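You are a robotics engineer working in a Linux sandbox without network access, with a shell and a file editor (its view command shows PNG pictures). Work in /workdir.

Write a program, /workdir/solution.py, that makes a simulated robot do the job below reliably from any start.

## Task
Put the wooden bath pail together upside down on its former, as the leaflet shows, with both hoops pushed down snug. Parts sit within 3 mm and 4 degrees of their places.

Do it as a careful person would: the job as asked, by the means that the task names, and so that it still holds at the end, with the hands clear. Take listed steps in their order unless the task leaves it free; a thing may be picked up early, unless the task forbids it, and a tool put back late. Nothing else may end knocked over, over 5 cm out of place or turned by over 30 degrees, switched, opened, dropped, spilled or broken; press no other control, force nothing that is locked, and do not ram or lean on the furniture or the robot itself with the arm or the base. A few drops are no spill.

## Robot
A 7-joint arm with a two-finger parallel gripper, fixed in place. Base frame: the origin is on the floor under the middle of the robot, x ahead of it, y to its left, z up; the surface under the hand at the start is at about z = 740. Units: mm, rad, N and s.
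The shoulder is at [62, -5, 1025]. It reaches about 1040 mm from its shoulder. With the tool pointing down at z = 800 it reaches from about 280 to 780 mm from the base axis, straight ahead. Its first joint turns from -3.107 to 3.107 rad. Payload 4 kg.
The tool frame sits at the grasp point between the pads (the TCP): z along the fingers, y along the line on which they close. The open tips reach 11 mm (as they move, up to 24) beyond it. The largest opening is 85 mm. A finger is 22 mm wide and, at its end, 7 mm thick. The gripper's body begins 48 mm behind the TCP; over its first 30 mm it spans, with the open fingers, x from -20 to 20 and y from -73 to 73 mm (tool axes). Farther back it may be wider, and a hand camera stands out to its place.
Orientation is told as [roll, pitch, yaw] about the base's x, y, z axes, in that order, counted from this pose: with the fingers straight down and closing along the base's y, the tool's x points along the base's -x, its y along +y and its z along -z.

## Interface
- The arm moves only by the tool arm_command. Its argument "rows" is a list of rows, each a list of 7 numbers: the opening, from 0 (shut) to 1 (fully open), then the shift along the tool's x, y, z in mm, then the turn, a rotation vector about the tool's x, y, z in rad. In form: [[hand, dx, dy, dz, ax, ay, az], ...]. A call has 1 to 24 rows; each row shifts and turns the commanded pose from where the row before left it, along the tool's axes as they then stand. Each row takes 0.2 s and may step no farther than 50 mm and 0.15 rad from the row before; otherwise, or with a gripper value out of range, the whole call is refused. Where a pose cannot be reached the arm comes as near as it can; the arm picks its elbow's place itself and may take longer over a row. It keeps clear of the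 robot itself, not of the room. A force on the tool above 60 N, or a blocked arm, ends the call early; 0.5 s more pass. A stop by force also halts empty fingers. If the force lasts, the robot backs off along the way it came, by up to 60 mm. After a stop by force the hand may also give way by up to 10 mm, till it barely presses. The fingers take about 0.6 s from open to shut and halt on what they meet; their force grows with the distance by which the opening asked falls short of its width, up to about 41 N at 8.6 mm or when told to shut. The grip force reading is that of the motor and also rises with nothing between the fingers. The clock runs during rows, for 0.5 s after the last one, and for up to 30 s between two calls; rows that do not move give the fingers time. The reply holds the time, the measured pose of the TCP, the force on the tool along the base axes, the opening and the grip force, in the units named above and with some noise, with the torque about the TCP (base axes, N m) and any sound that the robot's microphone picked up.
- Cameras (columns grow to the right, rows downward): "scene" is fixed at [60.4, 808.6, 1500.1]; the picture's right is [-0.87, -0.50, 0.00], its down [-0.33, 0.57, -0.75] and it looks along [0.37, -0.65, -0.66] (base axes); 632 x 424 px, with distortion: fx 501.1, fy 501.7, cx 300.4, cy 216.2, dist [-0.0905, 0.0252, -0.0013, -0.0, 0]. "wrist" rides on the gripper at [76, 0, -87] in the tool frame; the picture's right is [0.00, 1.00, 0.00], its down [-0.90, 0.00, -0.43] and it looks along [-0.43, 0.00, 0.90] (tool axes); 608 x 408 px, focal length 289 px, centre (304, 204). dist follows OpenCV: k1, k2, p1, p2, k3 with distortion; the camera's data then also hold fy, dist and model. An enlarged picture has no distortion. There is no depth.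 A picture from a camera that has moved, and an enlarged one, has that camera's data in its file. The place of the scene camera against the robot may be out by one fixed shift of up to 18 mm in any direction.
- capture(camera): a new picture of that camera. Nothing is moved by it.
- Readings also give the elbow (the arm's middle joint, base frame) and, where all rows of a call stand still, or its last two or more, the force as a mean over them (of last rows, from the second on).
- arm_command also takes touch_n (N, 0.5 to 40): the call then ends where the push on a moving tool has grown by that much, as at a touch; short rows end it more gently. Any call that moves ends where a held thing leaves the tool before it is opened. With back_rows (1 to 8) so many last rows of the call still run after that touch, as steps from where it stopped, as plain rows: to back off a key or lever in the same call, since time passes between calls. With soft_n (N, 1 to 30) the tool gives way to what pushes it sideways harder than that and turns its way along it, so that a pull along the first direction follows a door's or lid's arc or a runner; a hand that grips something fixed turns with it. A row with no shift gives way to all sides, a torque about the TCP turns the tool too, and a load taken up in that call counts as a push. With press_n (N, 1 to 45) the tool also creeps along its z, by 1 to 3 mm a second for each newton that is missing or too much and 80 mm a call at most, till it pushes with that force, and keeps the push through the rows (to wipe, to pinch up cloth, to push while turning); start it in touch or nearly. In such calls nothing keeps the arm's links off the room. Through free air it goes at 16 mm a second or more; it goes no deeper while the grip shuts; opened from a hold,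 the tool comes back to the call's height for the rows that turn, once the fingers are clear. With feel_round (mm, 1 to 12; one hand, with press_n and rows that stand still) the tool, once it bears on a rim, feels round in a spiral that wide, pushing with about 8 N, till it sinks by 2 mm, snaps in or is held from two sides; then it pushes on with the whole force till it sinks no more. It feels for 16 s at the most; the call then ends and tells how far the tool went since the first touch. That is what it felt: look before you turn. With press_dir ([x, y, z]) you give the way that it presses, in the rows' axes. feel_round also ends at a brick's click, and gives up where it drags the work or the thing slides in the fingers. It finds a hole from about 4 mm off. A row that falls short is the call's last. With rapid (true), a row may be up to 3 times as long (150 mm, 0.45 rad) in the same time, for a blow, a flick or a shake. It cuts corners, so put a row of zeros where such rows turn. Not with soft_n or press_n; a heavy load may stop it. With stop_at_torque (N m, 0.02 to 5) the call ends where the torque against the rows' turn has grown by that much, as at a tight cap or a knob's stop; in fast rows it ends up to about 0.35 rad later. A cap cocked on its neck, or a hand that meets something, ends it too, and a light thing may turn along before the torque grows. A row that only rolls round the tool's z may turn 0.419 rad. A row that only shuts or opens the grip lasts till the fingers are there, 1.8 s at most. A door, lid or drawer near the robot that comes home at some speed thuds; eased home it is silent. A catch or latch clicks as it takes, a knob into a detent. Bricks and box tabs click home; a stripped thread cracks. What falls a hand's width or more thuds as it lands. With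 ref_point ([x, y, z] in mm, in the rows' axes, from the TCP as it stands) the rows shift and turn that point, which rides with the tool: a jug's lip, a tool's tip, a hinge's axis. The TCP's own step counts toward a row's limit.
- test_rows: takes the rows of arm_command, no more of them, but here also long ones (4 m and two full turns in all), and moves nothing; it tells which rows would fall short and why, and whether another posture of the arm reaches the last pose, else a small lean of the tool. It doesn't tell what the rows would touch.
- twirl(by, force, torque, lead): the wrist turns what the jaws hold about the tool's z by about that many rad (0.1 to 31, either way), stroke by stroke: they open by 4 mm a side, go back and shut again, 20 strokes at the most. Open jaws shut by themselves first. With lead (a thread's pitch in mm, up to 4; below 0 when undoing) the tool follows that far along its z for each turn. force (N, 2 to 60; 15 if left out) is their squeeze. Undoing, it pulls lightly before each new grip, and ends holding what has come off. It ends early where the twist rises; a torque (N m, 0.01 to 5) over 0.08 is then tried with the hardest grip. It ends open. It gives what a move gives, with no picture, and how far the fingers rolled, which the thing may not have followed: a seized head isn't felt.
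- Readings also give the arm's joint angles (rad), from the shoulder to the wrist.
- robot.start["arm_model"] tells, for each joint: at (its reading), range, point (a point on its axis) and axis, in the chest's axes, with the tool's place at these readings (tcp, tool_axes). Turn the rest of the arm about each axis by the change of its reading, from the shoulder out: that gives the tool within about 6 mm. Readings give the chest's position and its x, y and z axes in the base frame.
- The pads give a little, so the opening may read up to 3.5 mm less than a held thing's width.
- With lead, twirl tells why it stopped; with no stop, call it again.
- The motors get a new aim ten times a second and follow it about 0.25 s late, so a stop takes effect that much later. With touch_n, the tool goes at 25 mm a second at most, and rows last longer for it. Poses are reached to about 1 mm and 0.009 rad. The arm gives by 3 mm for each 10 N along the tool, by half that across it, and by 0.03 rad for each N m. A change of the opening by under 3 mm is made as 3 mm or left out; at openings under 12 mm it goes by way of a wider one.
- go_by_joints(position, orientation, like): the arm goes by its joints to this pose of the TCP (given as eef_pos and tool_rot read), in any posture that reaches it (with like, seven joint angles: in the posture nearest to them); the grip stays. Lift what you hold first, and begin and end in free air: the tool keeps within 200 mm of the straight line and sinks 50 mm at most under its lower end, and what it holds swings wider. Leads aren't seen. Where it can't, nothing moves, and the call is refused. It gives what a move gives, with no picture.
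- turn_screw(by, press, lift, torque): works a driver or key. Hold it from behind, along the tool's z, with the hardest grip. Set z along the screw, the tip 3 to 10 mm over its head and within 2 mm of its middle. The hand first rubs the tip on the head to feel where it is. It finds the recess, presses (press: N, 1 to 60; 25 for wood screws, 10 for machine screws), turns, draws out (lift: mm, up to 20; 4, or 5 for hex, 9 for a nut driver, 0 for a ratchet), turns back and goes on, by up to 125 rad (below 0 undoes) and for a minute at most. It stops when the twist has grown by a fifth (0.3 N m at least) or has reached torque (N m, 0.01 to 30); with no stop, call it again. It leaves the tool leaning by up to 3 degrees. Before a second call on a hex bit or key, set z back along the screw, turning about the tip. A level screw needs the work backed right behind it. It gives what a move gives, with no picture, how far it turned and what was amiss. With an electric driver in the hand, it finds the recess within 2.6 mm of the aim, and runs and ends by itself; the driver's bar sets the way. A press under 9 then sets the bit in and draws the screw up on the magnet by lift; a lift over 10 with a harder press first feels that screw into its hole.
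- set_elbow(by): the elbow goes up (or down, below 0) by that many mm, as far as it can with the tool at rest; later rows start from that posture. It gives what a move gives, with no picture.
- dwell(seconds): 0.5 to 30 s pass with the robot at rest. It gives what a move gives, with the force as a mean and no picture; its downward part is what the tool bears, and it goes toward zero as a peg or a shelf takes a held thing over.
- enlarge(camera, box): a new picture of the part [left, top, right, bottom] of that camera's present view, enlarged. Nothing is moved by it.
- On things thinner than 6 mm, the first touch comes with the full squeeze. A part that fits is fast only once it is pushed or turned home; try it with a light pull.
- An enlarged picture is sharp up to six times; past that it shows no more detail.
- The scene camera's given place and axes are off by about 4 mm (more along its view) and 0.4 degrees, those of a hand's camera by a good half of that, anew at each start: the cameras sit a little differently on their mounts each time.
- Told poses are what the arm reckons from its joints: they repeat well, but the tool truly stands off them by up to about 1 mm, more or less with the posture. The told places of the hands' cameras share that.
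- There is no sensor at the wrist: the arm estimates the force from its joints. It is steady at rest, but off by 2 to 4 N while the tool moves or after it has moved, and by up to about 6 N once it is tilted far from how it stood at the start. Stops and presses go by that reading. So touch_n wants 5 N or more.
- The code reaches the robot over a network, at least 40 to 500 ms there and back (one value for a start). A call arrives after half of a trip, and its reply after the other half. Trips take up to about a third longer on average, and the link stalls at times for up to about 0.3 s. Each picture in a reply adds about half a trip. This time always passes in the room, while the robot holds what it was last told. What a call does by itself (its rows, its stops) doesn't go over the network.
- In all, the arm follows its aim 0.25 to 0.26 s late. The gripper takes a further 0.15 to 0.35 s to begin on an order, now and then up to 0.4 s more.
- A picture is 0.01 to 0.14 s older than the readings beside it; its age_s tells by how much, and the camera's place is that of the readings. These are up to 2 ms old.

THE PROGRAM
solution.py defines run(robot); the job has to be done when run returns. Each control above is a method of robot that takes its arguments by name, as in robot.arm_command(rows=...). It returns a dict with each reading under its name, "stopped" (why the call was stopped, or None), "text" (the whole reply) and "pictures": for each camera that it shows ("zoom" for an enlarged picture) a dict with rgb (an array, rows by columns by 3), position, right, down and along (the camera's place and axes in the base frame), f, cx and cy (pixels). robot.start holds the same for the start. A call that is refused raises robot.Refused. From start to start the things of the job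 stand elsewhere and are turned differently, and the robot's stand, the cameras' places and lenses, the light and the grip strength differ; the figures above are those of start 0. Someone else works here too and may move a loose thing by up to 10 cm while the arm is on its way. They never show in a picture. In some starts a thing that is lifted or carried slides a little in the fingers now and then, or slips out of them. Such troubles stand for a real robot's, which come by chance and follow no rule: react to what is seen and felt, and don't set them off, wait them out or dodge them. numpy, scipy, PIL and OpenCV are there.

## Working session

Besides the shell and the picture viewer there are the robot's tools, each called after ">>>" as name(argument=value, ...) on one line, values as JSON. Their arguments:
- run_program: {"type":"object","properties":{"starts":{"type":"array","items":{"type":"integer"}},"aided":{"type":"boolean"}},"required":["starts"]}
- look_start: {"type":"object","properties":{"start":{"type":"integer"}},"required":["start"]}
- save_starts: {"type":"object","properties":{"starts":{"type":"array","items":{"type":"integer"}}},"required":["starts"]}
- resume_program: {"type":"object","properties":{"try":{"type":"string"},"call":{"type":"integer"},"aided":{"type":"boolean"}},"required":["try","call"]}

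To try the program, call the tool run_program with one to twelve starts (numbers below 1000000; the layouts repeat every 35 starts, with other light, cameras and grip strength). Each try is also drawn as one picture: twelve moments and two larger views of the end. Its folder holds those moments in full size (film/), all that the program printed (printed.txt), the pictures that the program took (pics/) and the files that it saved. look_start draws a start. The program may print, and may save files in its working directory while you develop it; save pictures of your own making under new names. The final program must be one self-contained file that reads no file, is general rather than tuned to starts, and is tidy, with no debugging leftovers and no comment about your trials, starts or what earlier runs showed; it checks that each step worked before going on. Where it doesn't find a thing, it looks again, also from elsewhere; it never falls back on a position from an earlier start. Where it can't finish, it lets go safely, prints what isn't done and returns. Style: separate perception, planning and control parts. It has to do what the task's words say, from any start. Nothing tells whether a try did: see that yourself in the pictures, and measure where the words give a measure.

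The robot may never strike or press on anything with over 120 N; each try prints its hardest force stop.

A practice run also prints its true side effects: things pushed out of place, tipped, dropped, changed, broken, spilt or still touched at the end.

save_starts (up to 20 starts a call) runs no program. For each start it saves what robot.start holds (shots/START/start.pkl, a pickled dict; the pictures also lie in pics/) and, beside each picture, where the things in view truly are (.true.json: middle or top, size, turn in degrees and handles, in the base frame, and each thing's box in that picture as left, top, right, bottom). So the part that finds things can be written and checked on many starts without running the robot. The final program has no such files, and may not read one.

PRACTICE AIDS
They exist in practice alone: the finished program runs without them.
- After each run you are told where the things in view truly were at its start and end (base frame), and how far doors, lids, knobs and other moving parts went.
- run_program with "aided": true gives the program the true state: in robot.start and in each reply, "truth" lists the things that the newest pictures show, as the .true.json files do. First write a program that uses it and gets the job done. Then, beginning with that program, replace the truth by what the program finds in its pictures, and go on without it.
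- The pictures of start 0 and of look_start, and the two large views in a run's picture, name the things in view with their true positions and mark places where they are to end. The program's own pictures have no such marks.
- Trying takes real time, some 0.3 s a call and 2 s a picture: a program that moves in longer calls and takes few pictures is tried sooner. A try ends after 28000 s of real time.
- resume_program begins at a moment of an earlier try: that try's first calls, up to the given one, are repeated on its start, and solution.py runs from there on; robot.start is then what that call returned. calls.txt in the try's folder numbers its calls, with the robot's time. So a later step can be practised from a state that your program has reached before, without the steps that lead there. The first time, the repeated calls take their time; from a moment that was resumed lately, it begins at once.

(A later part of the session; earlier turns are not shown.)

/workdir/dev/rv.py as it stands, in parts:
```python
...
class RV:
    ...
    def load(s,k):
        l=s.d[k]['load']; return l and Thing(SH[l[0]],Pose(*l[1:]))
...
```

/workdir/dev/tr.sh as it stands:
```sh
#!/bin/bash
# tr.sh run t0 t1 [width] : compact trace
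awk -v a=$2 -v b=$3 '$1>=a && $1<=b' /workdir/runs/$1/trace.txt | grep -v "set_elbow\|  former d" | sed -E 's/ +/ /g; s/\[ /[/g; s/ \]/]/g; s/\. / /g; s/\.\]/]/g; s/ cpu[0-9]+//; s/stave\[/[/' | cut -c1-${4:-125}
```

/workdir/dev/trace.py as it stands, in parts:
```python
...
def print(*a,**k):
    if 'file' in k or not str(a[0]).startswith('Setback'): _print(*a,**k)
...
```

>>> run_program(starts=[1024,1036,1039,1040,1041,1042,1043,1044,1046,1047,1048,1049])

```text
start 1024: the program ran to its end; ended at 1044 s after 567 calls; force stops 0; side effects: none; picture: runs/042_start1024/film.png
truly, at the start (base frame, mm): pail former middle [460.0, -41.0, 789.0], turned 101.0 degrees; pail bottom middle [434.0, -299.0, 791.0], turned -88.0 degrees; pail stave middle [347.0, 391.0, 796.0], turned -176.0 degrees; pail stave middle [506.0, 310.0, 760.0], turned 154.0 degrees; pail stave middle [358.0, 228.0, 796.0], turned -178.0 degrees; pail stave middle [500.0, 405.0, 752.0], turned 114.0 degrees; pail stave middle [365.0, 140.0, 796.0], turned -176.0 degrees; pail stave middle [407.0, 395.0, 796.0], turned -176.0 degrees; pail stave middle [412.0, 333.0, 796.0], turned -176.0 degrees; pail stave middle [416.0, 270.0, 796.0], turned -176.0 degrees; pail stave middle [479.0, 204.0, 752.0], turned -94.0 degrees; pail stave middle [425.0, 144.0, 796.0], turned -176.0 degrees; thin copper hoop middle [605.0, 259.0, 752.0], turned 8.0 degrees; broad copper hoop middle [584.0, -316.0, 756.0], turned -103.0 degrees; stave rack middle [492.0, 275.0, 758.0], turned -86.0 degrees
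truly, at the end (base frame, mm): pail former middle [460.0, -41.0, 789.0], turned 101.0 degrees; pail bottom middle [460.0, -41.0, 843.0], turned -88.0 degrees; pail stave middle [414.0, 23.0, 808.0], turned 126.0 degrees; pail stave middle [385.0, -64.0, 808.0], turned -162.0 degrees; pail stave middle [535.0, -17.0, 808.0], turned 18.0 degrees; pail stave middle [413.0, -104.0, 808.0], turned -127.0 degrees; pail stave middle [506.0, -105.0, 808.0], turned -54.0 degrees; pail stave middle [460.0, 38.0, 808.0], turned 90.0 degrees; pail stave middle [507.0, 23.0, 808.0], turned 54.0 degrees; pail stave middle [535.0, -65.0, 808.0], turned -18.0 degrees; pail stave middle [385.0, -16.0, 808.0], turned 162.0 degrees; pail stave middle [459.0, -119.0, 808.0], turned -91.0 degrees; thin copper hoop middle [460.0, -41.0, 784.0], turned -62.0 degrees; broad copper hoop middle [460.0, -41.0, 832.0], turned -144.0 degrees; stave rack middle [492.0, 275.0, 758.0], turned -86.0 degrees; hoop board middle [520.0, -341.0, 763.0], turned -88.0 degrees
The pail is together.
t 1044 calls 567 pics 161 cpu 78

start 1036: the program ran to its end; ended at 1111 s after 523 calls; force stops 0; side effects: none; picture: runs/042_start1036/film.png
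truly, at the start (base frame, mm): pail former middle [624.0, -40.0, 789.0], turned -94.0 degrees; pail bottom middle [508.0, -278.0, 791.0], turned -90.0 degrees; pail stave middle [474.0, 385.0, 796.0], turned -177.0 degrees; pail stave middle [478.0, 322.0, 796.0], turned -177.0 degrees; pail stave middle [482.0, 259.0, 796.0], turned -177.0 degrees; pail stave middle [485.0, 196.0, 796.0], turned -177.0 degrees; pail stave middle [441.0, 90.0, 756.0], turned -92.0 degrees; pail stave middle [534.0, 388.0, 796.0], turned -177.0 degrees; pail stave middle [613.0, 372.0, 752.0], turned 81.0 degrees; pail stave middle [541.0, 262.0, 796.0], turned -177.0 degrees; pail stave middle [545.0, 200.0, 796.0], turned -177.0 degrees; pail stave middle [549.0, 137.0, 796.0], turned -177.0 degrees; thin copper hoop middle [686.0, 230.0, 752.0], turned -87.0 degrees; broad copper hoop middle [704.0, -305.0, 756.0], turned 89.0 degrees; stave rack middle [617.0, 267.0, 758.0], turned -87.0 degrees
truly, at the end (base frame, mm): pail former middle [624.0, -40.0, 789.0], turned -94.0 degrees; pail bottom middle [624.0, -40.0, 843.0], turned -70.0 degrees; pail stave middle [549.0, -15.0, 809.0], turned 162.0 degrees; pail stave middle [625.0, 39.0, 808.0], turned 90.0 degrees; pail stave middle [699.0, -16.0, 808.0], turned 18.0 degrees; pail stave middle [670.0, -104.0, 808.0], turned -54.0 degrees; pail stave middle [577.0, -103.0, 808.0], turned -126.0 degrees; pail stave middle [578.0, 24.0, 808.0], turned 126.0 degrees; pail stave middle [549.0, -64.0, 808.0], turned -162.0 degrees; pail stave middle [699.0, -65.0, 808.0], turned -18.0 degrees; pail stave middle [624.0, -119.0, 808.0], turned -90.0 degrees; pail stave middle [671.0, 23.0, 808.0], turned 54.0 degrees; thin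 copper hoop middle [624.0, -40.0, 783.0], turned -76.0 degrees; broad copper hoop middle [624.0, -40.0, 830.0], turned 157.0 degrees; stave rack middle [618.0, 267.0, 758.0], turned -87.0 degrees; hoop board middle [593.0, -323.0, 763.0], turned -90.0 degrees
The pail is together.
t 1111 calls 523 pics 149 cpu 67

start 1039: the program ran to its end; ended at 856 s after 449 calls; force stops 0; side effects: none; picture: runs/042_start1039/film.png
truly, at the start (base frame, mm): pail former middle [531.0, 101.0, 789.0], turned -83.0 degrees; pail bottom middle [446.0, -143.0, 791.0], turned -90.0 degrees; pail stave middle [416.0, 533.0, 796.0], turned -178.0 degrees; pail stave middle [417.0, 470.0, 796.0], turned -178.0 degrees; pail stave middle [419.0, 407.0, 796.0], turned -178.0 degrees; pail stave middle [421.0, 344.0, 796.0], turned -178.0 degrees; pail stave middle [423.0, 281.0, 796.0], turned -178.0 degrees; pail stave middle [567.0, 537.0, 752.0], turned -107.0 degrees; pail stave middle [477.0, 472.0, 796.0], turned -178.0 degrees; pail stave middle [479.0, 409.0, 796.0], turned -178.0 degrees; pail stave middle [481.0, 346.0, 796.0], turned -178.0 degrees; pail stave middle [483.0, 283.0, 796.0], turned -178.0 degrees; thin copper hoop middle [644.0, 381.0, 752.0], turned -78.0 degrees; broad copper hoop middle [645.0, -244.0, 756.0], turned -99.0 degrees; hoop board middle [531.0, -188.0, 763.0], turned -90.0 degrees
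truly, at the end (base frame, mm): pail former middle [531.0, 101.0, 789.0], turned -83.0 degrees; pail bottom middle [531.0, 101.0, 843.0], turned -81.0 degrees; pail stave middle [456.0, 77.0, 808.0], turned -162.0 degrees; pail stave middle [456.0, 125.0, 808.0], turned 162.0 degrees; pail stave middle [531.0, 180.0, 808.0], turned 90.0 degrees; pail stave middle [606.0, 125.0, 808.0], turned 18.0 degrees; pail stave middle [577.0, 37.0, 808.0], turned -54.0 degrees; pail stave middle [484.0, 38.0, 808.0], turned -126.0 degrees; pail stave middle [485.0, 165.0, 808.0], turned 126.0 degrees; pail stave middle [577.0, 165.0, 808.0], turned 54.0 degrees; pail stave middle [606.0, 77.0, 808.0], turned -18.0 degrees; pail stave middle [531.0, 22.0, 808.0], turned -90.0 degrees; thin copper hoop middle [531.0, 101.0, 782.0], turned -49.0 degrees; broad copper hoop middle [531.0, 101.0, 829.0], turned -78.0 degrees; hoop board middle [531.0, -188.0, 763.0], turned -90.0 degrees; bath pail leaflet middle [938.0, 136.0, 873.0], turned -104.0 degrees
The pail is together.
t 856 calls 449 pics 122 cpu 48

start 1040: the program ran to its end; ended at 873 s after 449 calls; force stops 0; side effects: none; picture: runs/042_start1040/film.png
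truly, at the start (base frame, mm): pail former middle [573.0, 57.0, 789.0], turned -90.0 degrees; pail bottom middle [512.0, -176.0, 791.0], turned -106.0 degrees; pail stave middle [439.0, 514.0, 790.0], turned 8.0 degrees; pail stave middle [434.0, 426.0, 796.0], turned -178.0 degrees; pail stave middle [436.0, 363.0, 796.0], turned -178.0 degrees; pail stave middle [438.0, 300.0, 796.0], turned -178.0 degrees; pail stave middle [440.0, 237.0, 796.0], turned -178.0 degrees; pail stave middle [567.0, 513.0, 752.0], turned -98.0 degrees; pail stave middle [494.0, 428.0, 796.0], turned -178.0 degrees; pail stave middle [496.0, 365.0, 796.0], turned -178.0 degrees; pail stave middle [498.0, 302.0, 796.0], turned -178.0 degrees; pail stave middle [500.0, 239.0, 796.0], turned -178.0 degrees; thin copper hoop middle [674.0, 316.0, 752.0], turned 23.0 degrees; broad copper hoop middle [655.0, -225.0, 756.0], turned 96.0 degrees
truly, at the end (base frame, mm): pail former middle [573.0, 57.0, 789.0], turned -90.0 degrees; pail bottom middle [572.0, 57.0, 843.0], turned -96.0 degrees; pail stave middle [498.0, 33.0, 808.0], turned -162.0 degrees; pail stave middle [498.0, 82.0, 808.0], turned 162.0 degrees; pail stave middle [574.0, 136.0, 808.0], turned 89.0 degrees; pail stave middle [648.0, 80.0, 808.0], turned 18.0 degrees; pail stave middle [619.0, -7.0, 808.0], turned -54.0 degrees; pail stave middle [526.0, -7.0, 808.0], turned -127.0 degrees; pail stave middle [527.0, 121.0, 808.0], turned 126.0 degrees; pail stave middle [620.0, 120.0, 808.0], turned 53.0 degrees; pail stave middle [647.0, 32.0, 808.0], turned -19.0 degrees; pail stave middle [572.0, -22.0, 808.0], turned -90.0 degrees; thin copper hoop middle [573.0, 57.0, 784.0], turned 43.0 degrees; broad copper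 hoop middle [573.0, 57.0, 831.0], turned 117.0 degrees; hoop board middle [581.0, -248.0, 763.0], turned -105.0 degrees; stave rack middle [572.0, 367.0, 758.0], turned -88.0 degrees
The pail is together.
t 872 calls 449 pics 125 cpu 63

start 1041: the program ran to its end; ended at 1591 s after 777 calls; force stops 0; side effects: none; picture: runs/042_start1041/film.png
truly, at the start (base frame, mm): pail former middle [618.0, 117.0, 789.0], turned -91.0 degrees; pail bottom middle [510.0, -125.0, 791.0], turned -89.0 degrees; pail stave middle [577.0, 558.0, 752.0], turned -70.0 degrees; pail stave middle [503.0, 499.0, 794.0], turned 176.0 degrees; pail stave middle [463.0, 407.0, 796.0], turned 179.0 degrees; pail stave middle [462.0, 344.0, 796.0], turned 179.0 degrees; pail stave middle [651.0, 485.0, 752.0], turned -162.0 degrees; pail stave middle [527.0, 532.0, 796.0], turned 179.0 degrees; pail stave middle [525.0, 469.0, 796.0], turned 179.0 degrees; pail stave middle [523.0, 406.0, 796.0], turned 179.0 degrees; pail stave middle [522.0, 343.0, 796.0], turned 179.0 degrees; pail stave middle [521.0, 280.0, 796.0], turned 179.0 degrees; thin copper hoop middle [664.0, 363.0, 752.0], turned -91.0 degrees; broad copper hoop middle [697.0, -140.0, 756.0], turned -167.0 degrees
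truly, at the end (base frame, mm): pail former middle [618.0, 117.0, 789.0], turned -91.0 degrees; pail bottom middle [618.0, 118.0, 843.0], turned -71.0 degrees; pail stave middle [617.0, 196.0, 808.0], turned 91.0 degrees; pail stave middle [543.0, 92.0, 808.0], turned -162.0 degrees; pail stave middle [693.0, 142.0, 808.0], turned 18.0 degrees; pail stave middle [664.0, 181.0, 808.0], turned 54.0 degrees; pail stave middle [571.0, 180.0, 808.0], turned 127.0 degrees; pail stave middle [572.0, 53.0, 808.0], turned -125.0 degrees; pail stave middle [543.0, 141.0, 808.0], turned 163.0 degrees; pail stave middle [693.0, 93.0, 808.0], turned -18.0 degrees; pail stave middle [664.0, 54.0, 808.0], turned -54.0 degrees; pail stave middle [618.0, 38.0, 808.0], turned -90.0 degrees; thin copper hoop middle [618.0, 117.0, 784.0], turned -101.0 degrees; broad copper hoop middle [618.0, 117.0, 832.0], turned 172.0 degrees; hoop board middle [596.0, -169.0, 763.0], turned -89.0 degrees; stave rack middle [600.0, 404.0, 758.0], turned -91.0 degrees
The pail is together.
t 1591 calls 777 pics 241 cpu 201

start 1042: the program ran to its end; ended at 1127 s after 505 calls; force stops 0; side effects: none; picture: runs/042_start1042/film.png
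truly, at the start (base frame, mm): pail former middle [671.0, -39.0, 789.0], turned -87.0 degrees; pail bottom middle [568.0, -288.0, 791.0], turned -88.0 degrees; pail stave middle [519.0, 386.0, 796.0], turned 180.0 degrees; pail stave middle [519.0, 323.0, 796.0], turned 180.0 degrees; pail stave middle [519.0, 260.0, 796.0], turned 180.0 degrees; pail stave middle [519.0, 197.0, 796.0], turned 180.0 degrees; pail stave middle [519.0, 134.0, 796.0], turned 180.0 degrees; pail stave middle [668.0, 310.0, 762.0], turned -168.0 degrees; pail stave middle [579.0, 323.0, 796.0], turned 180.0 degrees; pail stave middle [579.0, 260.0, 796.0], turned 180.0 degrees; pail stave middle [579.0, 197.0, 796.0], turned 180.0 degrees; pail stave middle [579.0, 134.0, 796.0], turned 180.0 degrees; thin copper hoop middle [765.0, 330.0, 752.0], turned -3.0 degrees; broad copper hoop middle [756.0, -386.0, 756.0], turned -169.0 degrees
truly, at the end (base frame, mm): pail former middle [671.0, -39.0, 789.0], turned -87.0 degrees; pail bottom middle [671.0, -39.0, 843.0], turned -69.0 degrees; pail stave middle [597.0, -14.0, 808.0], turned 162.0 degrees; pail stave middle [625.0, 25.0, 808.0], turned 125.0 degrees; pail stave middle [718.0, 25.0, 808.0], turned 54.0 degrees; pail stave middle [746.0, -63.0, 808.0], turned -18.0 degrees; pail stave middle [718.0, -103.0, 808.0], turned -54.0 degrees; pail stave middle [625.0, -103.0, 808.0], turned -126.0 degrees; pail stave middle [672.0, 40.0, 808.0], turned 90.0 degrees; pail stave middle [746.0, -15.0, 808.0], turned 18.0 degrees; pail stave middle [597.0, -63.0, 808.0], turned -162.0 degrees; pail stave middle [672.0, -118.0, 808.0], turned -89.0 degrees; thin copper hoop middle [671.0, -39.0, 783.0], turned -65.0 degrees; broad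 copper hoop middle [671.0, -39.0, 831.0], turned -110.0 degrees; stave rack middle [655.0, 260.0, 758.0], turned -90.0 degrees; hoop board middle [655.0, -331.0, 763.0], turned -88.0 degrees
The pail is together.
t 1127 calls 505 pics 140 cpu 64

start 1043: the program ran to its end; ended at 1163 s after 617 calls; force stops 0; side effects: none; picture: runs/042_start1043/film.png
truly, at the start (base frame, mm): pail former middle [581.0, 2.0, 789.0], turned -94.0 degrees; pail bottom middle [519.0, -249.0, 791.0], turned -89.0 degrees; pail stave middle [455.0, 424.0, 796.0], turned -175.0 degrees; pail stave middle [593.0, 449.0, 752.0], turned 88.0 degrees; pail stave middle [465.0, 298.0, 796.0], turned -175.0 degrees; pail stave middle [471.0, 235.0, 796.0], turned -175.0 degrees; pail stave middle [476.0, 172.0, 796.0], turned -175.0 degrees; pail stave middle [515.0, 429.0, 796.0], turned -175.0 degrees; pail stave middle [520.0, 366.0, 796.0], turned -175.0 degrees; pail stave middle [525.0, 303.0, 796.0], turned -175.0 degrees; pail stave middle [530.0, 240.0, 796.0], turned -175.0 degrees; pail stave middle [536.0, 178.0, 796.0], turned -175.0 degrees; thin copper hoop middle [719.0, 338.0, 752.0], turned -74.0 degrees; broad copper hoop middle [699.0, -363.0, 756.0], turned -134.0 degrees
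truly, at the end (base frame, mm): pail former middle [581.0, 2.0, 789.0], turned -94.0 degrees; pail bottom middle [581.0, 2.0, 843.0], turned -77.0 degrees; pail stave middle [581.0, 80.0, 808.0], turned 90.0 degrees; pail stave middle [506.0, -22.0, 808.0], turned -162.0 degrees; pail stave middle [535.0, 66.0, 808.0], turned 126.0 degrees; pail stave middle [506.0, 26.0, 808.0], turned 162.0 degrees; pail stave middle [627.0, -62.0, 808.0], turned -54.0 degrees; pail stave middle [627.0, 65.0, 808.0], turned 54.0 degrees; pail stave middle [655.0, 26.0, 808.0], turned 18.0 degrees; pail stave middle [655.0, -23.0, 808.0], turned -18.0 degrees; pail stave middle [534.0, -62.0, 808.0], turned -126.0 degrees; pail stave middle [581.0, -77.0, 808.0], turned -90.0 degrees; thin copper hoop middle [581.0, 2.0, 782.0], turned -44.0 degrees; broad copper hoop middle [581.0, 2.0, 831.0], turned -52.0 degrees; hoop board middle [605.0, -292.0, 763.0], turned -89.0 degrees; stave rack middle [601.0, 309.0, 758.0], turned -85.0 degrees
The pail is together.
t 1163 calls 617 pics 190 cpu 93

start 1044: the program ran to its end; ended at 1664 s after 837 calls; force stops 0; side effects: none; picture: runs/042_start1044/film.png
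truly, at the start (base frame, mm): pail former middle [570.0, 165.0, 789.0], turned -90.0 degrees; pail bottom middle [457.0, -103.0, 791.0], turned -94.0 degrees; pail stave middle [524.0, 613.0, 752.0], turned -79.0 degrees; pail stave middle [405.0, 535.0, 796.0], turned -179.0 degrees; pail stave middle [406.0, 472.0, 796.0], turned -179.0 degrees; pail stave middle [611.0, 410.0, 762.0], turned 35.0 degrees; pail stave middle [408.0, 346.0, 796.0], turned -179.0 degrees; pail stave middle [464.0, 599.0, 796.0], turned -179.0 degrees; pail stave middle [527.0, 525.0, 757.0], turned 62.0 degrees; pail stave middle [466.0, 473.0, 796.0], turned -179.0 degrees; pail stave middle [467.0, 410.0, 796.0], turned -179.0 degrees; pail stave middle [513.0, 345.0, 752.0], turned 85.0 degrees; thin copper hoop middle [675.0, 439.0, 752.0], turned 90.0 degrees; broad copper hoop middle [681.0, -131.0, 756.0], turned 97.0 degrees; hoop board middle [539.0, -153.0, 763.0], turned -94.0 degrees
truly, at the end (base frame, mm): pail former middle [570.0, 165.0, 789.0], turned -90.0 degrees; pail bottom middle [570.0, 165.0, 843.0], turned -84.0 degrees; pail stave middle [495.0, 141.0, 808.0], turned -163.0 degrees; pail stave middle [645.0, 189.0, 808.0], turned 18.0 degrees; pail stave middle [645.0, 141.0, 808.0], turned -18.0 degrees; pail stave middle [570.0, 244.0, 808.0], turned 90.0 degrees; pail stave middle [570.0, 86.0, 808.0], turned -90.0 degrees; pail stave middle [616.0, 229.0, 808.0], turned 54.0 degrees; pail stave middle [524.0, 229.0, 808.0], turned 126.0 degrees; pail stave middle [495.0, 190.0, 808.0], turned 162.0 degrees; pail stave middle [617.0, 102.0, 808.0], turned -54.0 degrees; pail stave middle [524.0, 101.0, 808.0], turned -126.0 degrees; thin copper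 hoop middle [570.0, 165.0, 783.0], turned 21.0 degrees; broad copper hoop middle [570.0, 165.0, 832.0], turned 126.0 degrees; hoop board middle [540.0, -152.0, 763.0], turned -93.0 degrees; bath pail leaflet middle [918.0, 208.0, 873.0], turned -82.0 degrees
The pail is together.
t 1664 calls 837 pics 237 cpu 195

start 1046: the program ran to its end; ended at 788 s after 409 calls; force stops 0; side effects: none; picture: runs/042_start1046/film.png
truly, at the start (base frame, mm): pail former middle [618.0, -46.0, 789.0], turned -87.0 degrees; pail bottom middle [570.0, -282.0, 791.0], turned -89.0 degrees; pail stave middle [671.0, 373.0, 752.0], turned 106.0 degrees; pail stave middle [519.0, 323.0, 796.0], turned 180.0 degrees; pail stave middle [519.0, 260.0, 796.0], turned 180.0 degrees; pail stave middle [519.0, 197.0, 796.0], turned 180.0 degrees; pail stave middle [519.0, 134.0, 796.0], turned 180.0 degrees; pail stave middle [579.0, 386.0, 796.0], turned 180.0 degrees; pail stave middle [579.0, 323.0, 796.0], turned 180.0 degrees; pail stave middle [579.0, 260.0, 796.0], turned 180.0 degrees; pail stave middle [579.0, 197.0, 796.0], turned 180.0 degrees; pail stave middle [579.0, 134.0, 796.0], turned 180.0 degrees; thin copper hoop middle [771.0, 211.0, 752.0], turned 146.0 degrees; broad copper hoop middle [589.0, -411.0, 756.0], turned 171.0 degrees; stave rack middle [655.0, 260.0, 758.0], turned -90.0 degrees
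truly, at the end (base frame, mm): pail former middle [618.0, -46.0, 789.0], turned -87.0 degrees; pail bottom middle [618.0, -46.0, 843.0], turned -70.0 degrees; pail stave middle [571.0, -109.0, 808.0], turned -127.0 degrees; pail stave middle [544.0, -21.0, 808.0], turned 161.0 degrees; pail stave middle [619.0, 32.0, 808.0], turned 89.0 degrees; pail stave middle [693.0, -23.0, 808.0], turned 17.0 degrees; pail stave middle [664.0, -111.0, 808.0], turned -55.0 degrees; pail stave middle [543.0, -70.0, 808.0], turned -163.0 degrees; pail stave middle [573.0, 18.0, 808.0], turned 125.0 degrees; pail stave middle [665.0, 17.0, 808.0], turned 54.0 degrees; pail stave middle [693.0, -72.0, 808.0], turned -19.0 degrees; pail stave middle [617.0, -125.0, 808.0], turned -91.0 degrees; thin copper hoop middle [618.0, -46.0, 783.0], turned 65.0 degrees; broad copper hoop middle [618.0, -46.0, 831.0], turned -118.0 degrees; stave rack middle [655.0, 260.0, 758.0], turned -90.0 degrees; hoop board middle [656.0, -325.0, 763.0], turned -89.0 degrees
The pail is together.
t 788 calls 409 pics 112 cpu 39

start 1047: the program ran to its end; ended at 818 s after 423 calls; force stops 0; side effects: none; picture: runs/042_start1047/film.png
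truly, at the start (base frame, mm): pail former middle [550.0, -46.0, 789.0], turned -91.0 degrees; pail bottom middle [492.0, -272.0, 791.0], turned -95.0 degrees; pail stave middle [417.0, 384.0, 796.0], turned -180.0 degrees; pail stave middle [417.0, 321.0, 796.0], turned -180.0 degrees; pail stave middle [417.0, 258.0, 796.0], turned -180.0 degrees; pail stave middle [417.0, 195.0, 796.0], turned -180.0 degrees; pail stave middle [417.0, 132.0, 796.0], turned -180.0 degrees; pail stave middle [477.0, 384.0, 796.0], turned -180.0 degrees; pail stave middle [477.0, 321.0, 796.0], turned -180.0 degrees; pail stave middle [477.0, 258.0, 796.0], turned -180.0 degrees; pail stave middle [562.0, 351.0, 752.0], turned 98.0 degrees; pail stave middle [477.0, 132.0, 796.0], turned -180.0 degrees; thin copper hoop middle [619.0, 218.0, 752.0], turned -90.0 degrees; broad copper hoop middle [663.0, -382.0, 756.0], turned -16.0 degrees; stave rack middle [553.0, 258.0, 758.0], turned -90.0 degrees
truly, at the end (base frame, mm): pail former middle [550.0, -46.0, 789.0], turned -91.0 degrees; pail bottom middle [551.0, -47.0, 843.0], turned -85.0 degrees; pail stave middle [475.0, -69.0, 808.0], turned -163.0 degrees; pail stave middle [505.0, 18.0, 809.0], turned 125.0 degrees; pail stave middle [598.0, 16.0, 808.0], turned 53.0 degrees; pail stave middle [625.0, -72.0, 808.0], turned -19.0 degrees; pail stave middle [596.0, -111.0, 808.0], turned -55.0 degrees; pail stave middle [476.0, -21.0, 808.0], turned 161.0 degrees; pail stave middle [552.0, 32.0, 808.0], turned 89.0 degrees; pail stave middle [626.0, -24.0, 808.0], turned 17.0 degrees; pail stave middle [503.0, -109.0, 808.0], turned -127.0 degrees; pail stave middle [549.0, -125.0, 808.0], turned -90.0 degrees; thin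 copper hoop middle [550.0, -46.0, 784.0], turned -80.0 degrees; broad copper hoop middle [550.0, -46.0, 832.0], turned 114.0 degrees; stave rack middle [553.0, 258.0, 758.0], turned -90.0 degrees; hoop board middle [572.0, -324.0, 763.0], turned -95.0 degrees
The pail is together.
t 818 calls 423 pics 117 cpu 41

start 1048: the program ran to its end; ended at 984 s after 521 calls; force stops 0; side effects: none; picture: runs/042_start1048/film.png
truly, at the start (base frame, mm): pail former middle [480.0, 3.0, 789.0], turned -95.0 degrees; pail bottom middle [408.0, -234.0, 791.0], turned -91.0 degrees; pail stave middle [383.0, 444.0, 796.0], turned -178.0 degrees; pail stave middle [385.0, 381.0, 796.0], turned -178.0 degrees; pail stave middle [387.0, 318.0, 796.0], turned -178.0 degrees; pail stave middle [389.0, 256.0, 796.0], turned -178.0 degrees; pail stave middle [587.0, 417.0, 752.0], turned 152.0 degrees; pail stave middle [512.0, 348.0, 761.0], turned 134.0 degrees; pail stave middle [517.0, 394.0, 766.0], turned 105.0 degrees; pail stave middle [447.0, 320.0, 796.0], turned -178.0 degrees; pail stave middle [449.0, 257.0, 796.0], turned -178.0 degrees; pail stave middle [451.0, 195.0, 796.0], turned -178.0 degrees; thin copper hoop middle [590.0, 285.0, 752.0], turned -88.0 degrees; broad copper hoop middle [628.0, -306.0, 756.0], turned -80.0 degrees; stave rack middle [523.0, 323.0, 758.0], turned -88.0 degrees; hoop board middle [492.0, -280.0, 763.0], turned -91.0 degrees
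truly, at the end (base frame, mm): pail former middle [480.0, 3.0, 789.0], turned -95.0 degrees; pail bottom middle [480.0, 3.0, 843.0], turned -81.0 degrees; pail stave middle [434.0, 66.0, 808.0], turned 126.0 degrees; pail stave middle [480.0, 81.0, 808.0], turned 90.0 degrees; pail stave middle [526.0, 67.0, 808.0], turned 54.0 degrees; pail stave middle [555.0, -21.0, 808.0], turned -18.0 degrees; pail stave middle [434.0, -61.0, 808.0], turned -126.0 degrees; pail stave middle [405.0, -22.0, 808.0], turned -162.0 degrees; pail stave middle [405.0, 27.0, 808.0], turned 162.0 degrees; pail stave middle [555.0, 27.0, 808.0], turned 18.0 degrees; pail stave middle [526.0, -61.0, 808.0], turned -54.0 degrees; pail stave middle [480.0, -76.0, 808.0], turned -90.0 degrees; thin copper hoop middle [480.0, 3.0, 781.0], turned -98.0 degrees; broad copper hoop middle [480.0, 3.0, 830.0], turned -29.0 degrees; stave rack middle [523.0, 323.0, 758.0], turned -88.0 degrees; hoop board middle [492.0, -280.0, 763.0], turned -91.0 degrees
The pail is together.
t 984 calls 521 pics 144 cpu 68

start 1049: the program ran to its end; ended at 803 s after 456 calls; force stops 0; side effects: none; picture: runs/042_start1049/film.png
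truly, at the start (base frame, mm): pail former middle [487.0, 107.0, 789.0], turned -96.0 degrees; pail bottom middle [403.0, -136.0, 791.0], turned -89.0 degrees; pail stave middle [369.0, 536.0, 796.0], turned 180.0 degrees; pail stave middle [369.0, 473.0, 796.0], turned 180.0 degrees; pail stave middle [509.0, 552.0, 752.0], turned -47.0 degrees; pail stave middle [369.0, 347.0, 796.0], turned 180.0 degrees; pail stave middle [369.0, 284.0, 796.0], turned 180.0 degrees; pail stave middle [429.0, 536.0, 796.0], turned 180.0 degrees; pail stave middle [429.0, 473.0, 796.0], turned 180.0 degrees; pail stave middle [429.0, 410.0, 796.0], turned 180.0 degrees; pail stave middle [429.0, 347.0, 796.0], turned 180.0 degrees; pail stave middle [429.0, 284.0, 796.0], turned 180.0 degrees; thin copper hoop middle [613.0, 382.0, 752.0], turned -122.0 degrees; broad copper hoop middle [568.0, -254.0, 756.0], turned -162.0 degrees; stave rack middle [505.0, 410.0, 758.0], turned -90.0 degrees
truly, at the end (base frame, mm): pail former middle [487.0, 107.0, 789.0], turned -96.0 degrees; pail bottom middle [487.0, 107.0, 843.0], turned -80.0 degrees; pail stave middle [413.0, 82.0, 808.0], turned -162.0 degrees; pail stave middle [441.0, 170.0, 809.0], turned 126.0 degrees; pail stave middle [441.0, 43.0, 808.0], turned -126.0 degrees; pail stave middle [562.0, 131.0, 808.0], turned 18.0 degrees; pail stave middle [534.0, 43.0, 808.0], turned -54.0 degrees; pail stave middle [413.0, 131.0, 808.0], turned 162.0 degrees; pail stave middle [487.0, 185.0, 808.0], turned 90.0 degrees; pail stave middle [533.0, 171.0, 808.0], turned 54.0 degrees; pail stave middle [562.0, 83.0, 808.0], turned -18.0 degrees; pail stave middle [488.0, 28.0, 808.0], turned -90.0 degrees; thin copper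 hoop middle [487.0, 107.0, 780.0], turned -141.0 degrees; broad copper hoop middle [487.0, 107.0, 830.0], turned -141.0 degrees; hoop board middle [489.0, -180.0, 763.0], turned -89.0 degrees; stave rack middle [505.0, 410.0, 758.0], turned -90.0 degrees
The pail is together.
t 803 calls 456 pics 127 cpu 51
```

```bash
cd /workdir; for d in runs/042_*; do echo "== $d"; grep "SETBACK" $d/trace.txt | cut -c1-110; grep "inhand.*hoop\|inhand.*bottom" $d/trace.txt | sed -E 's/ +/ /g' | awk '{print}' | sed -E 's/\[[^]]*\] t/ t/' | cut -c1-40 | tr '\n' ';'; echo; done
```

```text
== runs/042_start1024
572   SETBACK the stave slipped out of the fingers
675   SETBACK the stave slipped out of the fingers
98 inhand bottom t0.2 s0.80 d [-0. 0.1 3;884 inhand thin hoop t0.3 s0.68 d [0.1 0;977 inhand broad hoop t1.0 s0.78 d [ 0.1;
== runs/042_start1036
178   SETBACK the stave is not seen in the fingers
576   SETBACK the stave slipped out of the fingers
110 inhand bottom t0.3 s0.77 d [ 0. -0.1;920 inhand thin hoop t0.3 s0.85 d [-1. 0;1029 inhand broad hoop t0.8 s0.77 d [ 0.;
== runs/042_start1039
109 inhand bottom t0.5 s0.76 d [0. 0.1 1;680 inhand thin hoop t0.3 s0.80 d [1.8 0;779 inhand broad hoop t0.9 s0.86 d [1. 0;
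== runs/042_start1040
122 inhand bottom t0.5 s0.80 d [ 0. -0.1;694 inhand thin hoop t0.8 s0.78 d [1.2 0;796 inhand broad hoop t0.6 s0.85 d [ 1.1;799 inhand broad hoop t0.1 s0.79 d [ 0.2;
== runs/042_start1041
448   SETBACK the stave slipped out of the fingers
580   SETBACK the stave slipped out of the fingers
882   SETBACK the stave slipped out of the fingers
1146   SETBACK the stave slipped out of the fingers
292 inhand bottom t0.7 s0.71 d [-0.8 0.2;305 inhand bottom t0.1 s0.74 d [-5.3 0.1;319 inhand bottom t0.1 s0.62 d [-0. 0.1 ;1424 inhand thin hoop t3.2 s0.66 d [ 0.6;1427 inhand thin hoop t0.4 s0.61 d [-0.1;1521 inhand broad hoop t0.2 s0.71 d [-0.;
== runs/042_start1042
272   SETBACK the stave slipped out of the fingers
113 inhand bottom t0.4 s0.75 d [ 0. -0. ;928 inhand thin hoop t0.7 s0.65 d [1.8 0;1040 inhand broad hoop t2.7 s0.66 d [0. ;1044 inhand broad hoop t0.0 s0.63 d [0.2;
== runs/042_start1043
302   SETBACK the stave slipped out of the fingers
119 inhand bottom t0.6 s0.68 d [-0.1 0.2;132 inhand bottom t0.1 s0.72 d [-0. -0.1;146 inhand bottom t0.0 s0.74 d [-0. -0.1;997 inhand thin hoop t0.3 s0.69 d [0.2 0;1096 inhand broad hoop t0.2 s0.68 d [ 0.;
== runs/042_start1044
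229   SETBACK the stave slipped out of the fingers
431   SETBACK the stave slipped out of the fingers
550   SETBACK the stave slipped out of the fingers
1597   SETBACK the broad hoop is not down yet
110 inhand bottom t0.5 s0.77 d [-0. -0.1;1434 inhand thin hoop t0.1 s0.65 d [-0. ;1531 inhand broad hoop t0.8 s0.69 d [-0.;
== runs/042_start1046
103 inhand bottom t0.2 s0.82 d [-0. -0.1;611 inhand thin hoop t0.7 s0.76 d [-0.9 ;715 inhand broad hoop t0.5 s0.82 d [-1.3;
== runs/042_start1047
103 inhand bottom t0.2 s0.77 d [-0. -0. ;629 inhand thin hoop t0.1 s0.78 d [0.2 0;738 inhand broad hoop t0.2 s0.78 d [0.2 ;742 inhand broad hoop t0.1 s0.75 d [0. 0;
== runs/042_start1048
105 inhand bottom t0.4 s0.81 d [0. 0.1 0;816 inhand thin hoop t0.3 s0.75 d [ 0. -;915 inhand broad hoop t0.4 s0.70 d [-0.2;
== runs/042_start1049
505   SETBACK stopped in row 1: the arm was blocked (arm near the robot's body); the commanded pose is now the
97 inhand bottom t0.5 s0.80 d [-0. 0. 0.;638 inhand thin hoop t0.4 s0.78 d [0. 0.;734 inhand broad hoop t0.9 s0.74 d [-0.9;737 inhand broad hoop t0.3 s0.72 d [-0.2;
```

```bash
cd /workdir && dev/tr.sh 042_start1049 470 560 200; grep "set_elbow\|go_by" runs/042_start1049/trace.txt | cut -c1-170 | head; echo; dev/tr.sh 042_start1036 160 215 170
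```

```text
473 put rack[505.9 408.9 746] t0.0 s0.43
473 put [521.3 499.6 751.7] t94.9 s0.74 y29 hollow
473 == move_stave call 280 pic 79
480 confirm [520.9 499.5 751.7] t94.7 s0.74 y29 hollow d [-0.4 -0.1 -0]
480 take open63 w52.0 cost2.7 z [35 20 -91] at [-18.5 -0 12.9]
483 ease None [-0.6 0.1 0.1] F [-0.8 -2.3 3.8]
487 holding 51.5 51.5
487 == set_stave_down call 286 pic 80
498 inhand [452.9 450.6 847.2] t0.9 s0.91 y0 d [0.2 0.1 1.6] [0.1 -0.2 0.2]
504 ease None [-0.1 -0 -0.1] F [0.9 1.1 1.4]
504 STOP 293 arm_command stopped in row 1: the arm was blocked (arm near the robot's body); the [430.2, 451.3, 825.6] [1.2, 0.5, 1.6] 51.5
505 SETBACK stopped in row 1: the arm was blocked (arm near the robot's body); the commanded pose is now the measured one
505 == recover call 293 pic 81
507 == set_stave_down call 294 pic 81
511 inhand [451.8 471.5 846.5] t0.5 s0.91 y-0 d [-0.2 -0 0.3] [-0 0.1 -0]
518 ease None [0 0.3 -0.5] F [-0.3 -0.7 1.3]
519 ease None [0.1 -0.4 -0.6] F [2.4 -2 2.5]
520 ease None [0.4 -0.2 -0.5] F [2 0.4 3.9]
520 put [446.8 471.8 796.3] t0.5 s0.91 y0
524 == review call 304 pic 82
536 put rack[505.9 408.9 746] t0.0 s0.43
536 put [446.6 471.3 795.6] t0.1 s0.93 y-0
536 == check_boards call 310 pic 85
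536 == overview call 310 pic 85
549 put hoop board[490.7 -179.6 746] t0.0 s0.50
549 put rack[505.9 408.9 746] t0.0 s0.43
549 == review call 318 pic 89
13    set_elbow [0.3, 0.25, 0.82, 1.44, -0.15, 1.25, -0.55] -> [0.295, 0.246, 0.824, 1.436, -0.15, 1.255, -0.546]
117    set_elbow [-0.09, 0.58, -0.8, 1.29, 0.47, 1.58, 0.37] -> [0.068, 0.511, -0.473, 1.3, 0.312, 1.524, 0.503]
301    set_elbow [-0.04, 0.78, -0.88, 1.28, 0.59, 1.26, 1.7] -> [0.208, 0.653, -0.342, 1.29, 0.188, 1.157, 1.974]
507    set_elbow [1.92, 0.94, 0.83, 1.84, 1.13, 0.65, -2.4] -> [1.595, 0.801, 0.297, 1.824, 1.428, 1.011, -2.546]
605    set_elbow [-0.51, -0.03, -0.77, 2.17, -0.08, 0.61, 1.39] -> [-0.513, -0.03, -0.768, 2.166, -0.079, 0.613, 1.391]
620    set_elbow [-0.23, 1.0, -0.99, 1.23, 0.27, 1.02, 2.2] -> [0.073, 0.808, -0.25, 1.25, -0.454, 1.059, 2.676]
669    set_elbow [0.38, 0.65, 0.82, 1.62, -0.66, 1.28, -0.62] -> [0.042, 0.559, 0.253, 1.6, -0.372, 1.134, -0.885]
759    set_elbow [0.7, 0.02, 0.7, 2.26, -0.43, 0.55, -2.28] -> [0.696, 0.017, 0.703, 2.262, -0.429, 0.546, -2.279]

164 confirm [549.2 136 796.2] t0.2 s0.85 y-177 d [0.4 -0.4 -0]
164 take open30 w9.3 cost0.3 z [-9 -1 -100] at [-4.3 0 64.4]
168 ease None [-0.6 -0.1 -0.2] F [-0.9 -0.2 -1.2]
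172 holding 9.2 9.2
172 == set_stave_down call 75 pic 27
178 inhand [617.2 -148.2 831.6] t9.1 s0.42 y-91 d [-6.8 0.3 0.6] [0.4 -8.8 0.4]
178 SETBACK the stave is not seen in the fingers
178 == recover call 77 pic 28
181 == set_stave_down call 78 pic 28
188 inhand [563.8 327.2 832.5] t4.9 s0.67 y2 d [0.6 3.2 12.7] [-4 3.7 0.9]
196 ease None [-0.3 -0.2 -0.7] F [0.7 -0.6 -1.7]
197 ease None [-0.2 0 -0.4] F [0.8 -0.5 -1.6]
198 ease None [0.2 -0.1 -0.4] F [-0.2 -0.4 -0.4]
198 put [555.8 326.2 796.4] t0.3 s0.67 y3
202 == review call 88 pic 29
```

```bash
cd /workdir && dev/tr.sh 042_start1041 40 345 130; echo; dev/tr.sh 042_start1044 1530 1670 130
```

```text
43 put bottom[510 -126 789] t1.3 s0.74
43 put thin hoop[698.5 -147.4 748.2] t4.9 s0.36
43 put broad hoop[698.1 -142.8 742.4] t2.4 s0.43
43 == locate call 21 pic 9
70 == overview call 27 pic 12
89 put thin hoop[663.6 362.3 744.5] t1.2 s0.48
100 put thin hoop[664.1 362.7 746.4] t0.4 s0.61
100 == locate call 42 pic 19
114 put broad hoop[697.3 -140.3 746.3] t0.5 s0.59
114 board former[617.6 116.7 758] t0.0 s0.63
114 board rack[599.5 404 746] t0.0 s0.40
114 board hoop board[595.3 -169.3 746] t0.0 s0.51
114 == check_boards call 49 pic 22
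114 == overview call 49 pic 22
128 put rack[599.5 404 746] t0.0 s0.40
128 put hoop board[595.3 -169.3 746] t0.0 s0.51
128 == search_staves call 57 pic 26
128 == review call 57 pic 26
144 put rack[599.5 404 746] t0.0 s0.40
144 found [462.3 406.3 795.8] t1.0 s0.73 y179
144 found [520 279.7 797.2] t0.7 s0.74 y179
144 found [520.9 342.4 796.9] t0.6 s0.70 y178
144 found [522.1 404.7 796.5] t0.8 s0.69 y180
144 found [461.7 343.3 796] t0.5 s0.68 y179
144 found [525.1 467.8 795.5] t2.6 s0.60 y179
144 found [650.3 483.3 752.4] t94.1 s0.56 y159 hollow
144 == overview call 66 pic 30
183 found [423.7 -63.4 769.4] t95.7 s0.70 y5 hollow
183 found [463.5 481.2 786.9] t87.5 s0.63 y-176 up
183 found [577 557.6 755.6] t93.7 s0.48 y178 hollow
183 == review call 74 pic 34
203 == review call 81 pic 37
226 put rack[599.5 404 746] t0.0 s0.40
226 put [525.2 468 795.7] t2.4 s0.54 y179
226 found [502.9 498.4 794] t16.7 s0.64 y176
226 found [526.9 531.4 795.8] t3.8 s0.73 y179
226 == review call 87 pic 40
251 put rack[599.5 404 746] t0.0 s0.40
251 put [527.1 530.9 795.5] t3.8 s0.81 y179
251 found [576.8 557.2 751.8] t94.1 s0.58 y-89 hollow
251 == take_round call 93 pic 43
251 == locate call 93 pic 43
266 put bottom[510.2 -126 787] t0.4 s0.72
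266 put pedestal[510.2 -126 787] t0.0 s0.00
275 confirm bottom[510 -127.1 786.9] t0.5 s0.72 d [-0.2 -1.1 -0.1]
275 take open52 w10.0 cost0.5 z [34 93 -15] at [-26.3 -72.4 5]
280 ease None [0.4 -0.6 0.2] F [-0.8 0 -1.8]
288 holding 9.9 9.9
288 == lay_bottom call 110 pic 47
292 inhand bottom[613.6 95.1 862.8] t0.7 s0.71 d [-0.8 0.2 0.8] [0.3 -0.1 0.8]
305 inhand bottom[607.9 95.5 862.9] t0.1 s0.74 d [-5.3 0.1 0.6] [0.2 -4 -0.1]
319 inhand bottom[616.6 93.7 862.7] t0.1 s0.62 d [-0 0.1 0] [0.1 -0 0.1]
325 ease None [-0.2 0.3 0.2] F [-0.4 -0.9 0.2]
325 put bottom[615.8 95.1 838.9] t0.3 s0.62
329 == locate call 136 pic 59
342 put bottom[615.1 96.4 838.7] t0.7 s0.68
342 == centre_bottom call 142 pic 62

1531 inhand broad hoop[570 165.5 895.9] t0.8 s0.69 d [-0 0.3 5.8] [0.7 0 -0]
1536 ease None [0.1 -0.2 -0] F [-1.8 -0.2 0.2]
1536 put broad hoop[570.2 165.7 821.5] t0.0 s0.00
1538 == push_hoop call 776 pic 224
1538 == gauge call 776 pic 224
1553 put broad hoop[570.8 165.4 836.5] t7.4 s0.68
1560 ease None [-1 0.9 0.4] F [-3.2 1.9 0.8]
1562 ease None [-1 1.6 0.9] F [-3.2 3.7 1.9]
1569 ease None [0.1 -0.4 -0.2] F [-1.2 -0.1 1]
1570 ease None [-0.7 -0.1 2.8] F [-2.3 1.3 5.4]
1578 ease None [-0.1 -0.4 -0.1] F [-1.4 -1.2 1.8]
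1579 ease None [-0.1 0.2 2.1] F [-2.6 -1.8 6]
1581 == gauge call 798 pic 227
1597 put thin hoop[570.9 165.3 775.5] t0.0 s0.77
1597 put broad hoop[570.9 165.3 824.5] t2.3 s0.85
1597 SETBACK the broad hoop is not down yet
1597 == recover call 805 pic 230
1600 == check_boards call 806 pic 230
1600 == overview call 806 pic 230
1614 put hoop board[539.1 -152.2 746] t0.0 s0.60
1614 put rack[543.3 474.8 746] t0.0 s0.45
1614 == push_hoop call 814 pic 234
1624 ease None [-0.3 0 -0.2] F [-2.3 -0.6 1.3]
1625 ease None [-0 -0.3 2.1] F [-3.4 -1.2 4.8]
1632 ease None [0.6 -0 0] F [-1.6 0.1 1.9]
1633 ease None [0.4 0.2 2.2] F [-1.5 -0.2 5.4]
1642 ease None [-0.1 0.4 0.5] F [-1.8 -1.1 0.3]
1643 ease None [0.5 -0.3 2.5] F [-2.4 -0.6 4.6]
1644 == gauge call 829 pic 234
1661 put thin hoop[570.8 165.4 775.7] t0.5 s0.71
1661 put broad hoop[570.8 165.4 820.7] t0.5 s0.75
```

View /workdir/runs/042_start1049/film.png

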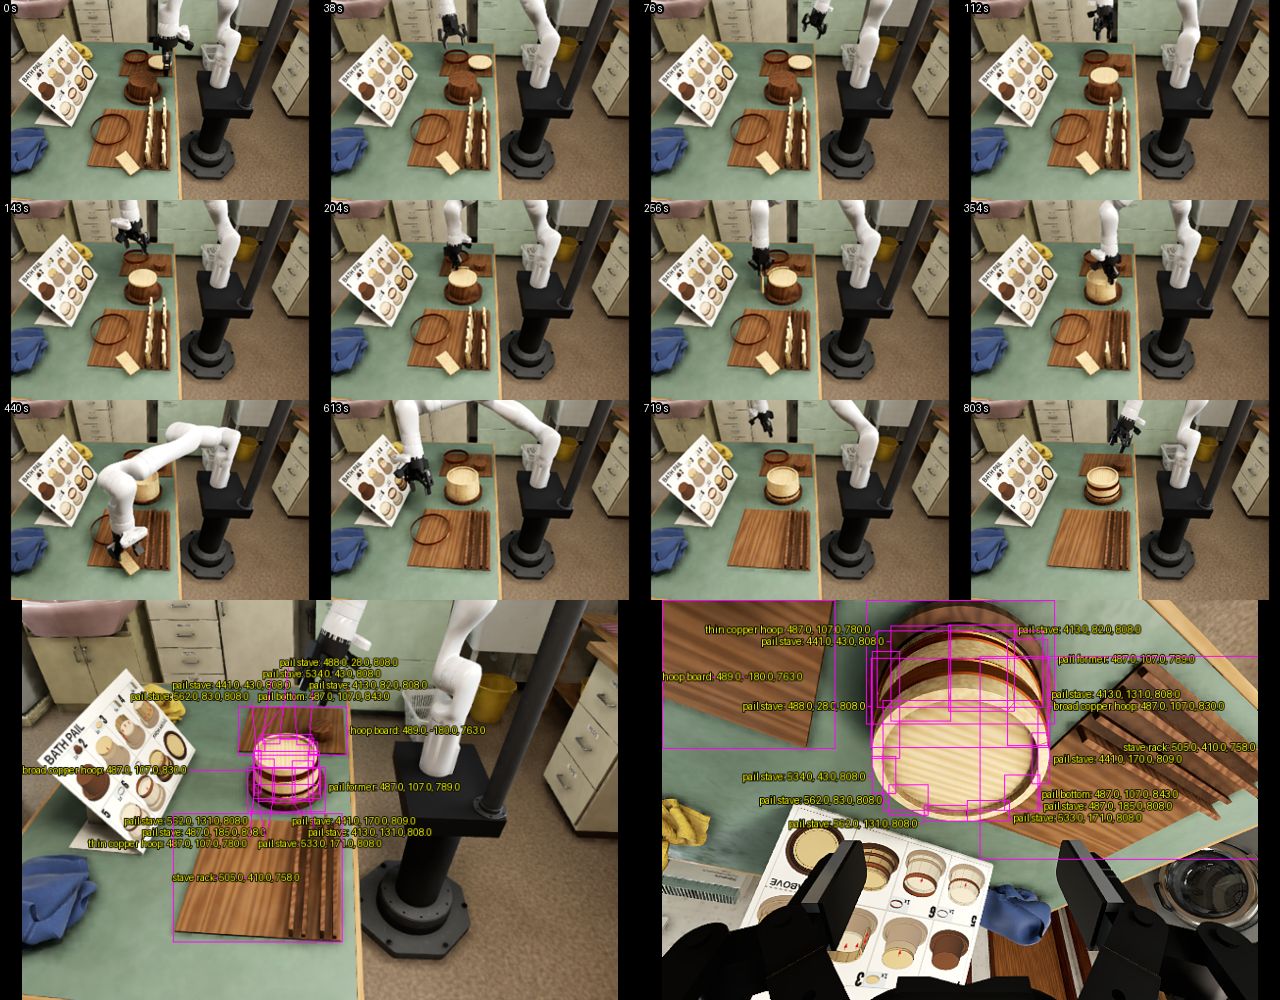

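```bash
cd /workdir && dev/tr.sh 042_start1049 636 810 130 | grep -v "=="; ls shots | head -40; python3 - <<'EOF'
import json,glob
f=sorted(glob.glob('/workdir/shots/34/pics/*.true.json')+glob.glob('/workdir/shots/34/*.true.json'))
print(f)
d=json.load(open(f[0]))
for t in (d if isinstance(d,list) else d.get('things',d)):
    if 'stave' not in t['name'] or 'rack' in t['name']: print(t)
EOF
```

```text
638 inhand thin hoop[486.8 106.5 901.6] t0.4 s0.78 d [0 0 1.4] [0.1 0 -0]
643 ease None [0.2 0.2 -0.1] F [1.2 -0.8 0.5]
643 put thin hoop[487.7 106.2 777.5] t0.0 s0.00
659 put thin hoop[487.4 106.4 773] t1.4 s0.76
666 ease None [-0.2 -0.6 -0.2] F [0.4 -1.4 0.5]
667 ease None [-0 0.5 3.4] F [-1.2 -1.1 8]
678 ease None [-0.1 -0.2 -0.3] F [0.7 0.1 0.8]
678 ease None [0.5 -0.1 1.6] F [-0.7 -1.9 4.9]
687 ease None [-0.4 -0.5 0.1] F [0.6 -1.8 1.5]
688 ease None [-0 -0.6 1] F [0.6 -0.6 3.6]
707 put thin hoop[487.5 106.4 773.2] t1.0 s0.78
719 put broad hoop[567.7 -254.3 745.9] t0.3 s0.85
723 confirm broad hoop[567.5 -254.3 746] t0.2 s0.85 d [-0.1 0 0.1]
723 take open22 w3.5 cost0.1 z [2 -9 -100] at [21.5 -80.2 26.9]
726 ease None [-0.5 0.1 0.8] F [0.6 0 2.5]
730 holding 3.6 3.6
734 inhand broad hoop[488 106.3 902.3] t0.9 s0.74 d [-0.9 0.3 0.6] [0.6 0.4 0]
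737 inhand broad hoop[487.6 106 900.6] t0.3 s0.72 d [-0.2 0.1 0.1] [-0.1 0.3 0]
742 ease None [0.1 0.3 -0.1] F [0.4 -1.3 2.3]
742 put broad hoop[487.4 105.7 821.5] t0.0 s0.00
759 put broad hoop[487.5 106.3 819.7] t1.3 s0.83
769 ease None [0.3 -0.3 -0.4] F [-0.2 -2.6 2.6]
770 ease None [0 -0 2.5] F [0.4 -1.1 5.6]
777 ease None [-0 0.1 0.5] F [0 -0.9 2.3]
778 ease None [-0.2 0.2 0.9] F [-0.4 -0.4 3]
786 ease None [0 0.2 -0.2] F [0.7 0.2 2.8]
787 ease None [0.2 -0.2 1.5] F [0.5 -1.3 4.8]
801 put thin hoop[487.5 106.4 773.7] t0.9 s0.77
801 put broad hoop[487.5 106.4 819.5] t1.0 s0.82
0
1
10
1005
1007
1009
1013
1023
11
12
13
14
15
16
17
18
19
2
20
21
22
23
24
25
26
27
28
29
3
30
31
32
33
34
4
5
6
7
8
9
['/workdir/shots/34/pics/000_scene.true.json', '/workdir/shots/34/pics/000_wrist.true.json']
{'name': 'pail former', 'centre': [487.0, 107.0, 789.0], 'size': [210.0, 210.0, 98.0], 'yaw': -96.0, 'tilt': 0, 'foot_top_z': [740.0, 838.0], 'box': [264, 140, 358, 229]}
{'name': 'pail bottom', 'centre': [403.0, -136.0, 791.0], 'size': [147.0, 146.0, 10.0], 'yaw': -89.0, 'tilt': 0, 'foot_top_z': [786.0, 796.0], 'box': [358, 112, 419, 151]}
{'name': 'thin copper hoop', 'centre': [613.0, 382.0, 752.0], 'size': [182.0, 182.0, 12.0], 'yaw': -122.0, 'tilt': 0, 'foot_top_z': [746.0, 758.0], 'box': [146, 218, 236, 291]}
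{'name': 'broad copper hoop', 'centre': [568.0, -254.0, 756.0], 'size': [174.0, 174.0, 20.0], 'yaw': -162.0, 'tilt': 0, 'foot_top_z': [746.0, 766.0], 'box': [315, 81, 378, 123]}
{'name': 'hoop board', 'centre': [489.0, -179.0, 763.0], 'size': [270.0, 330.0, 46.0], 'yaw': -89.0, 'tilt': 0, 'foot_top_z': [740.0, 786.0], 'box': [282, 88, 439, 178]}
```

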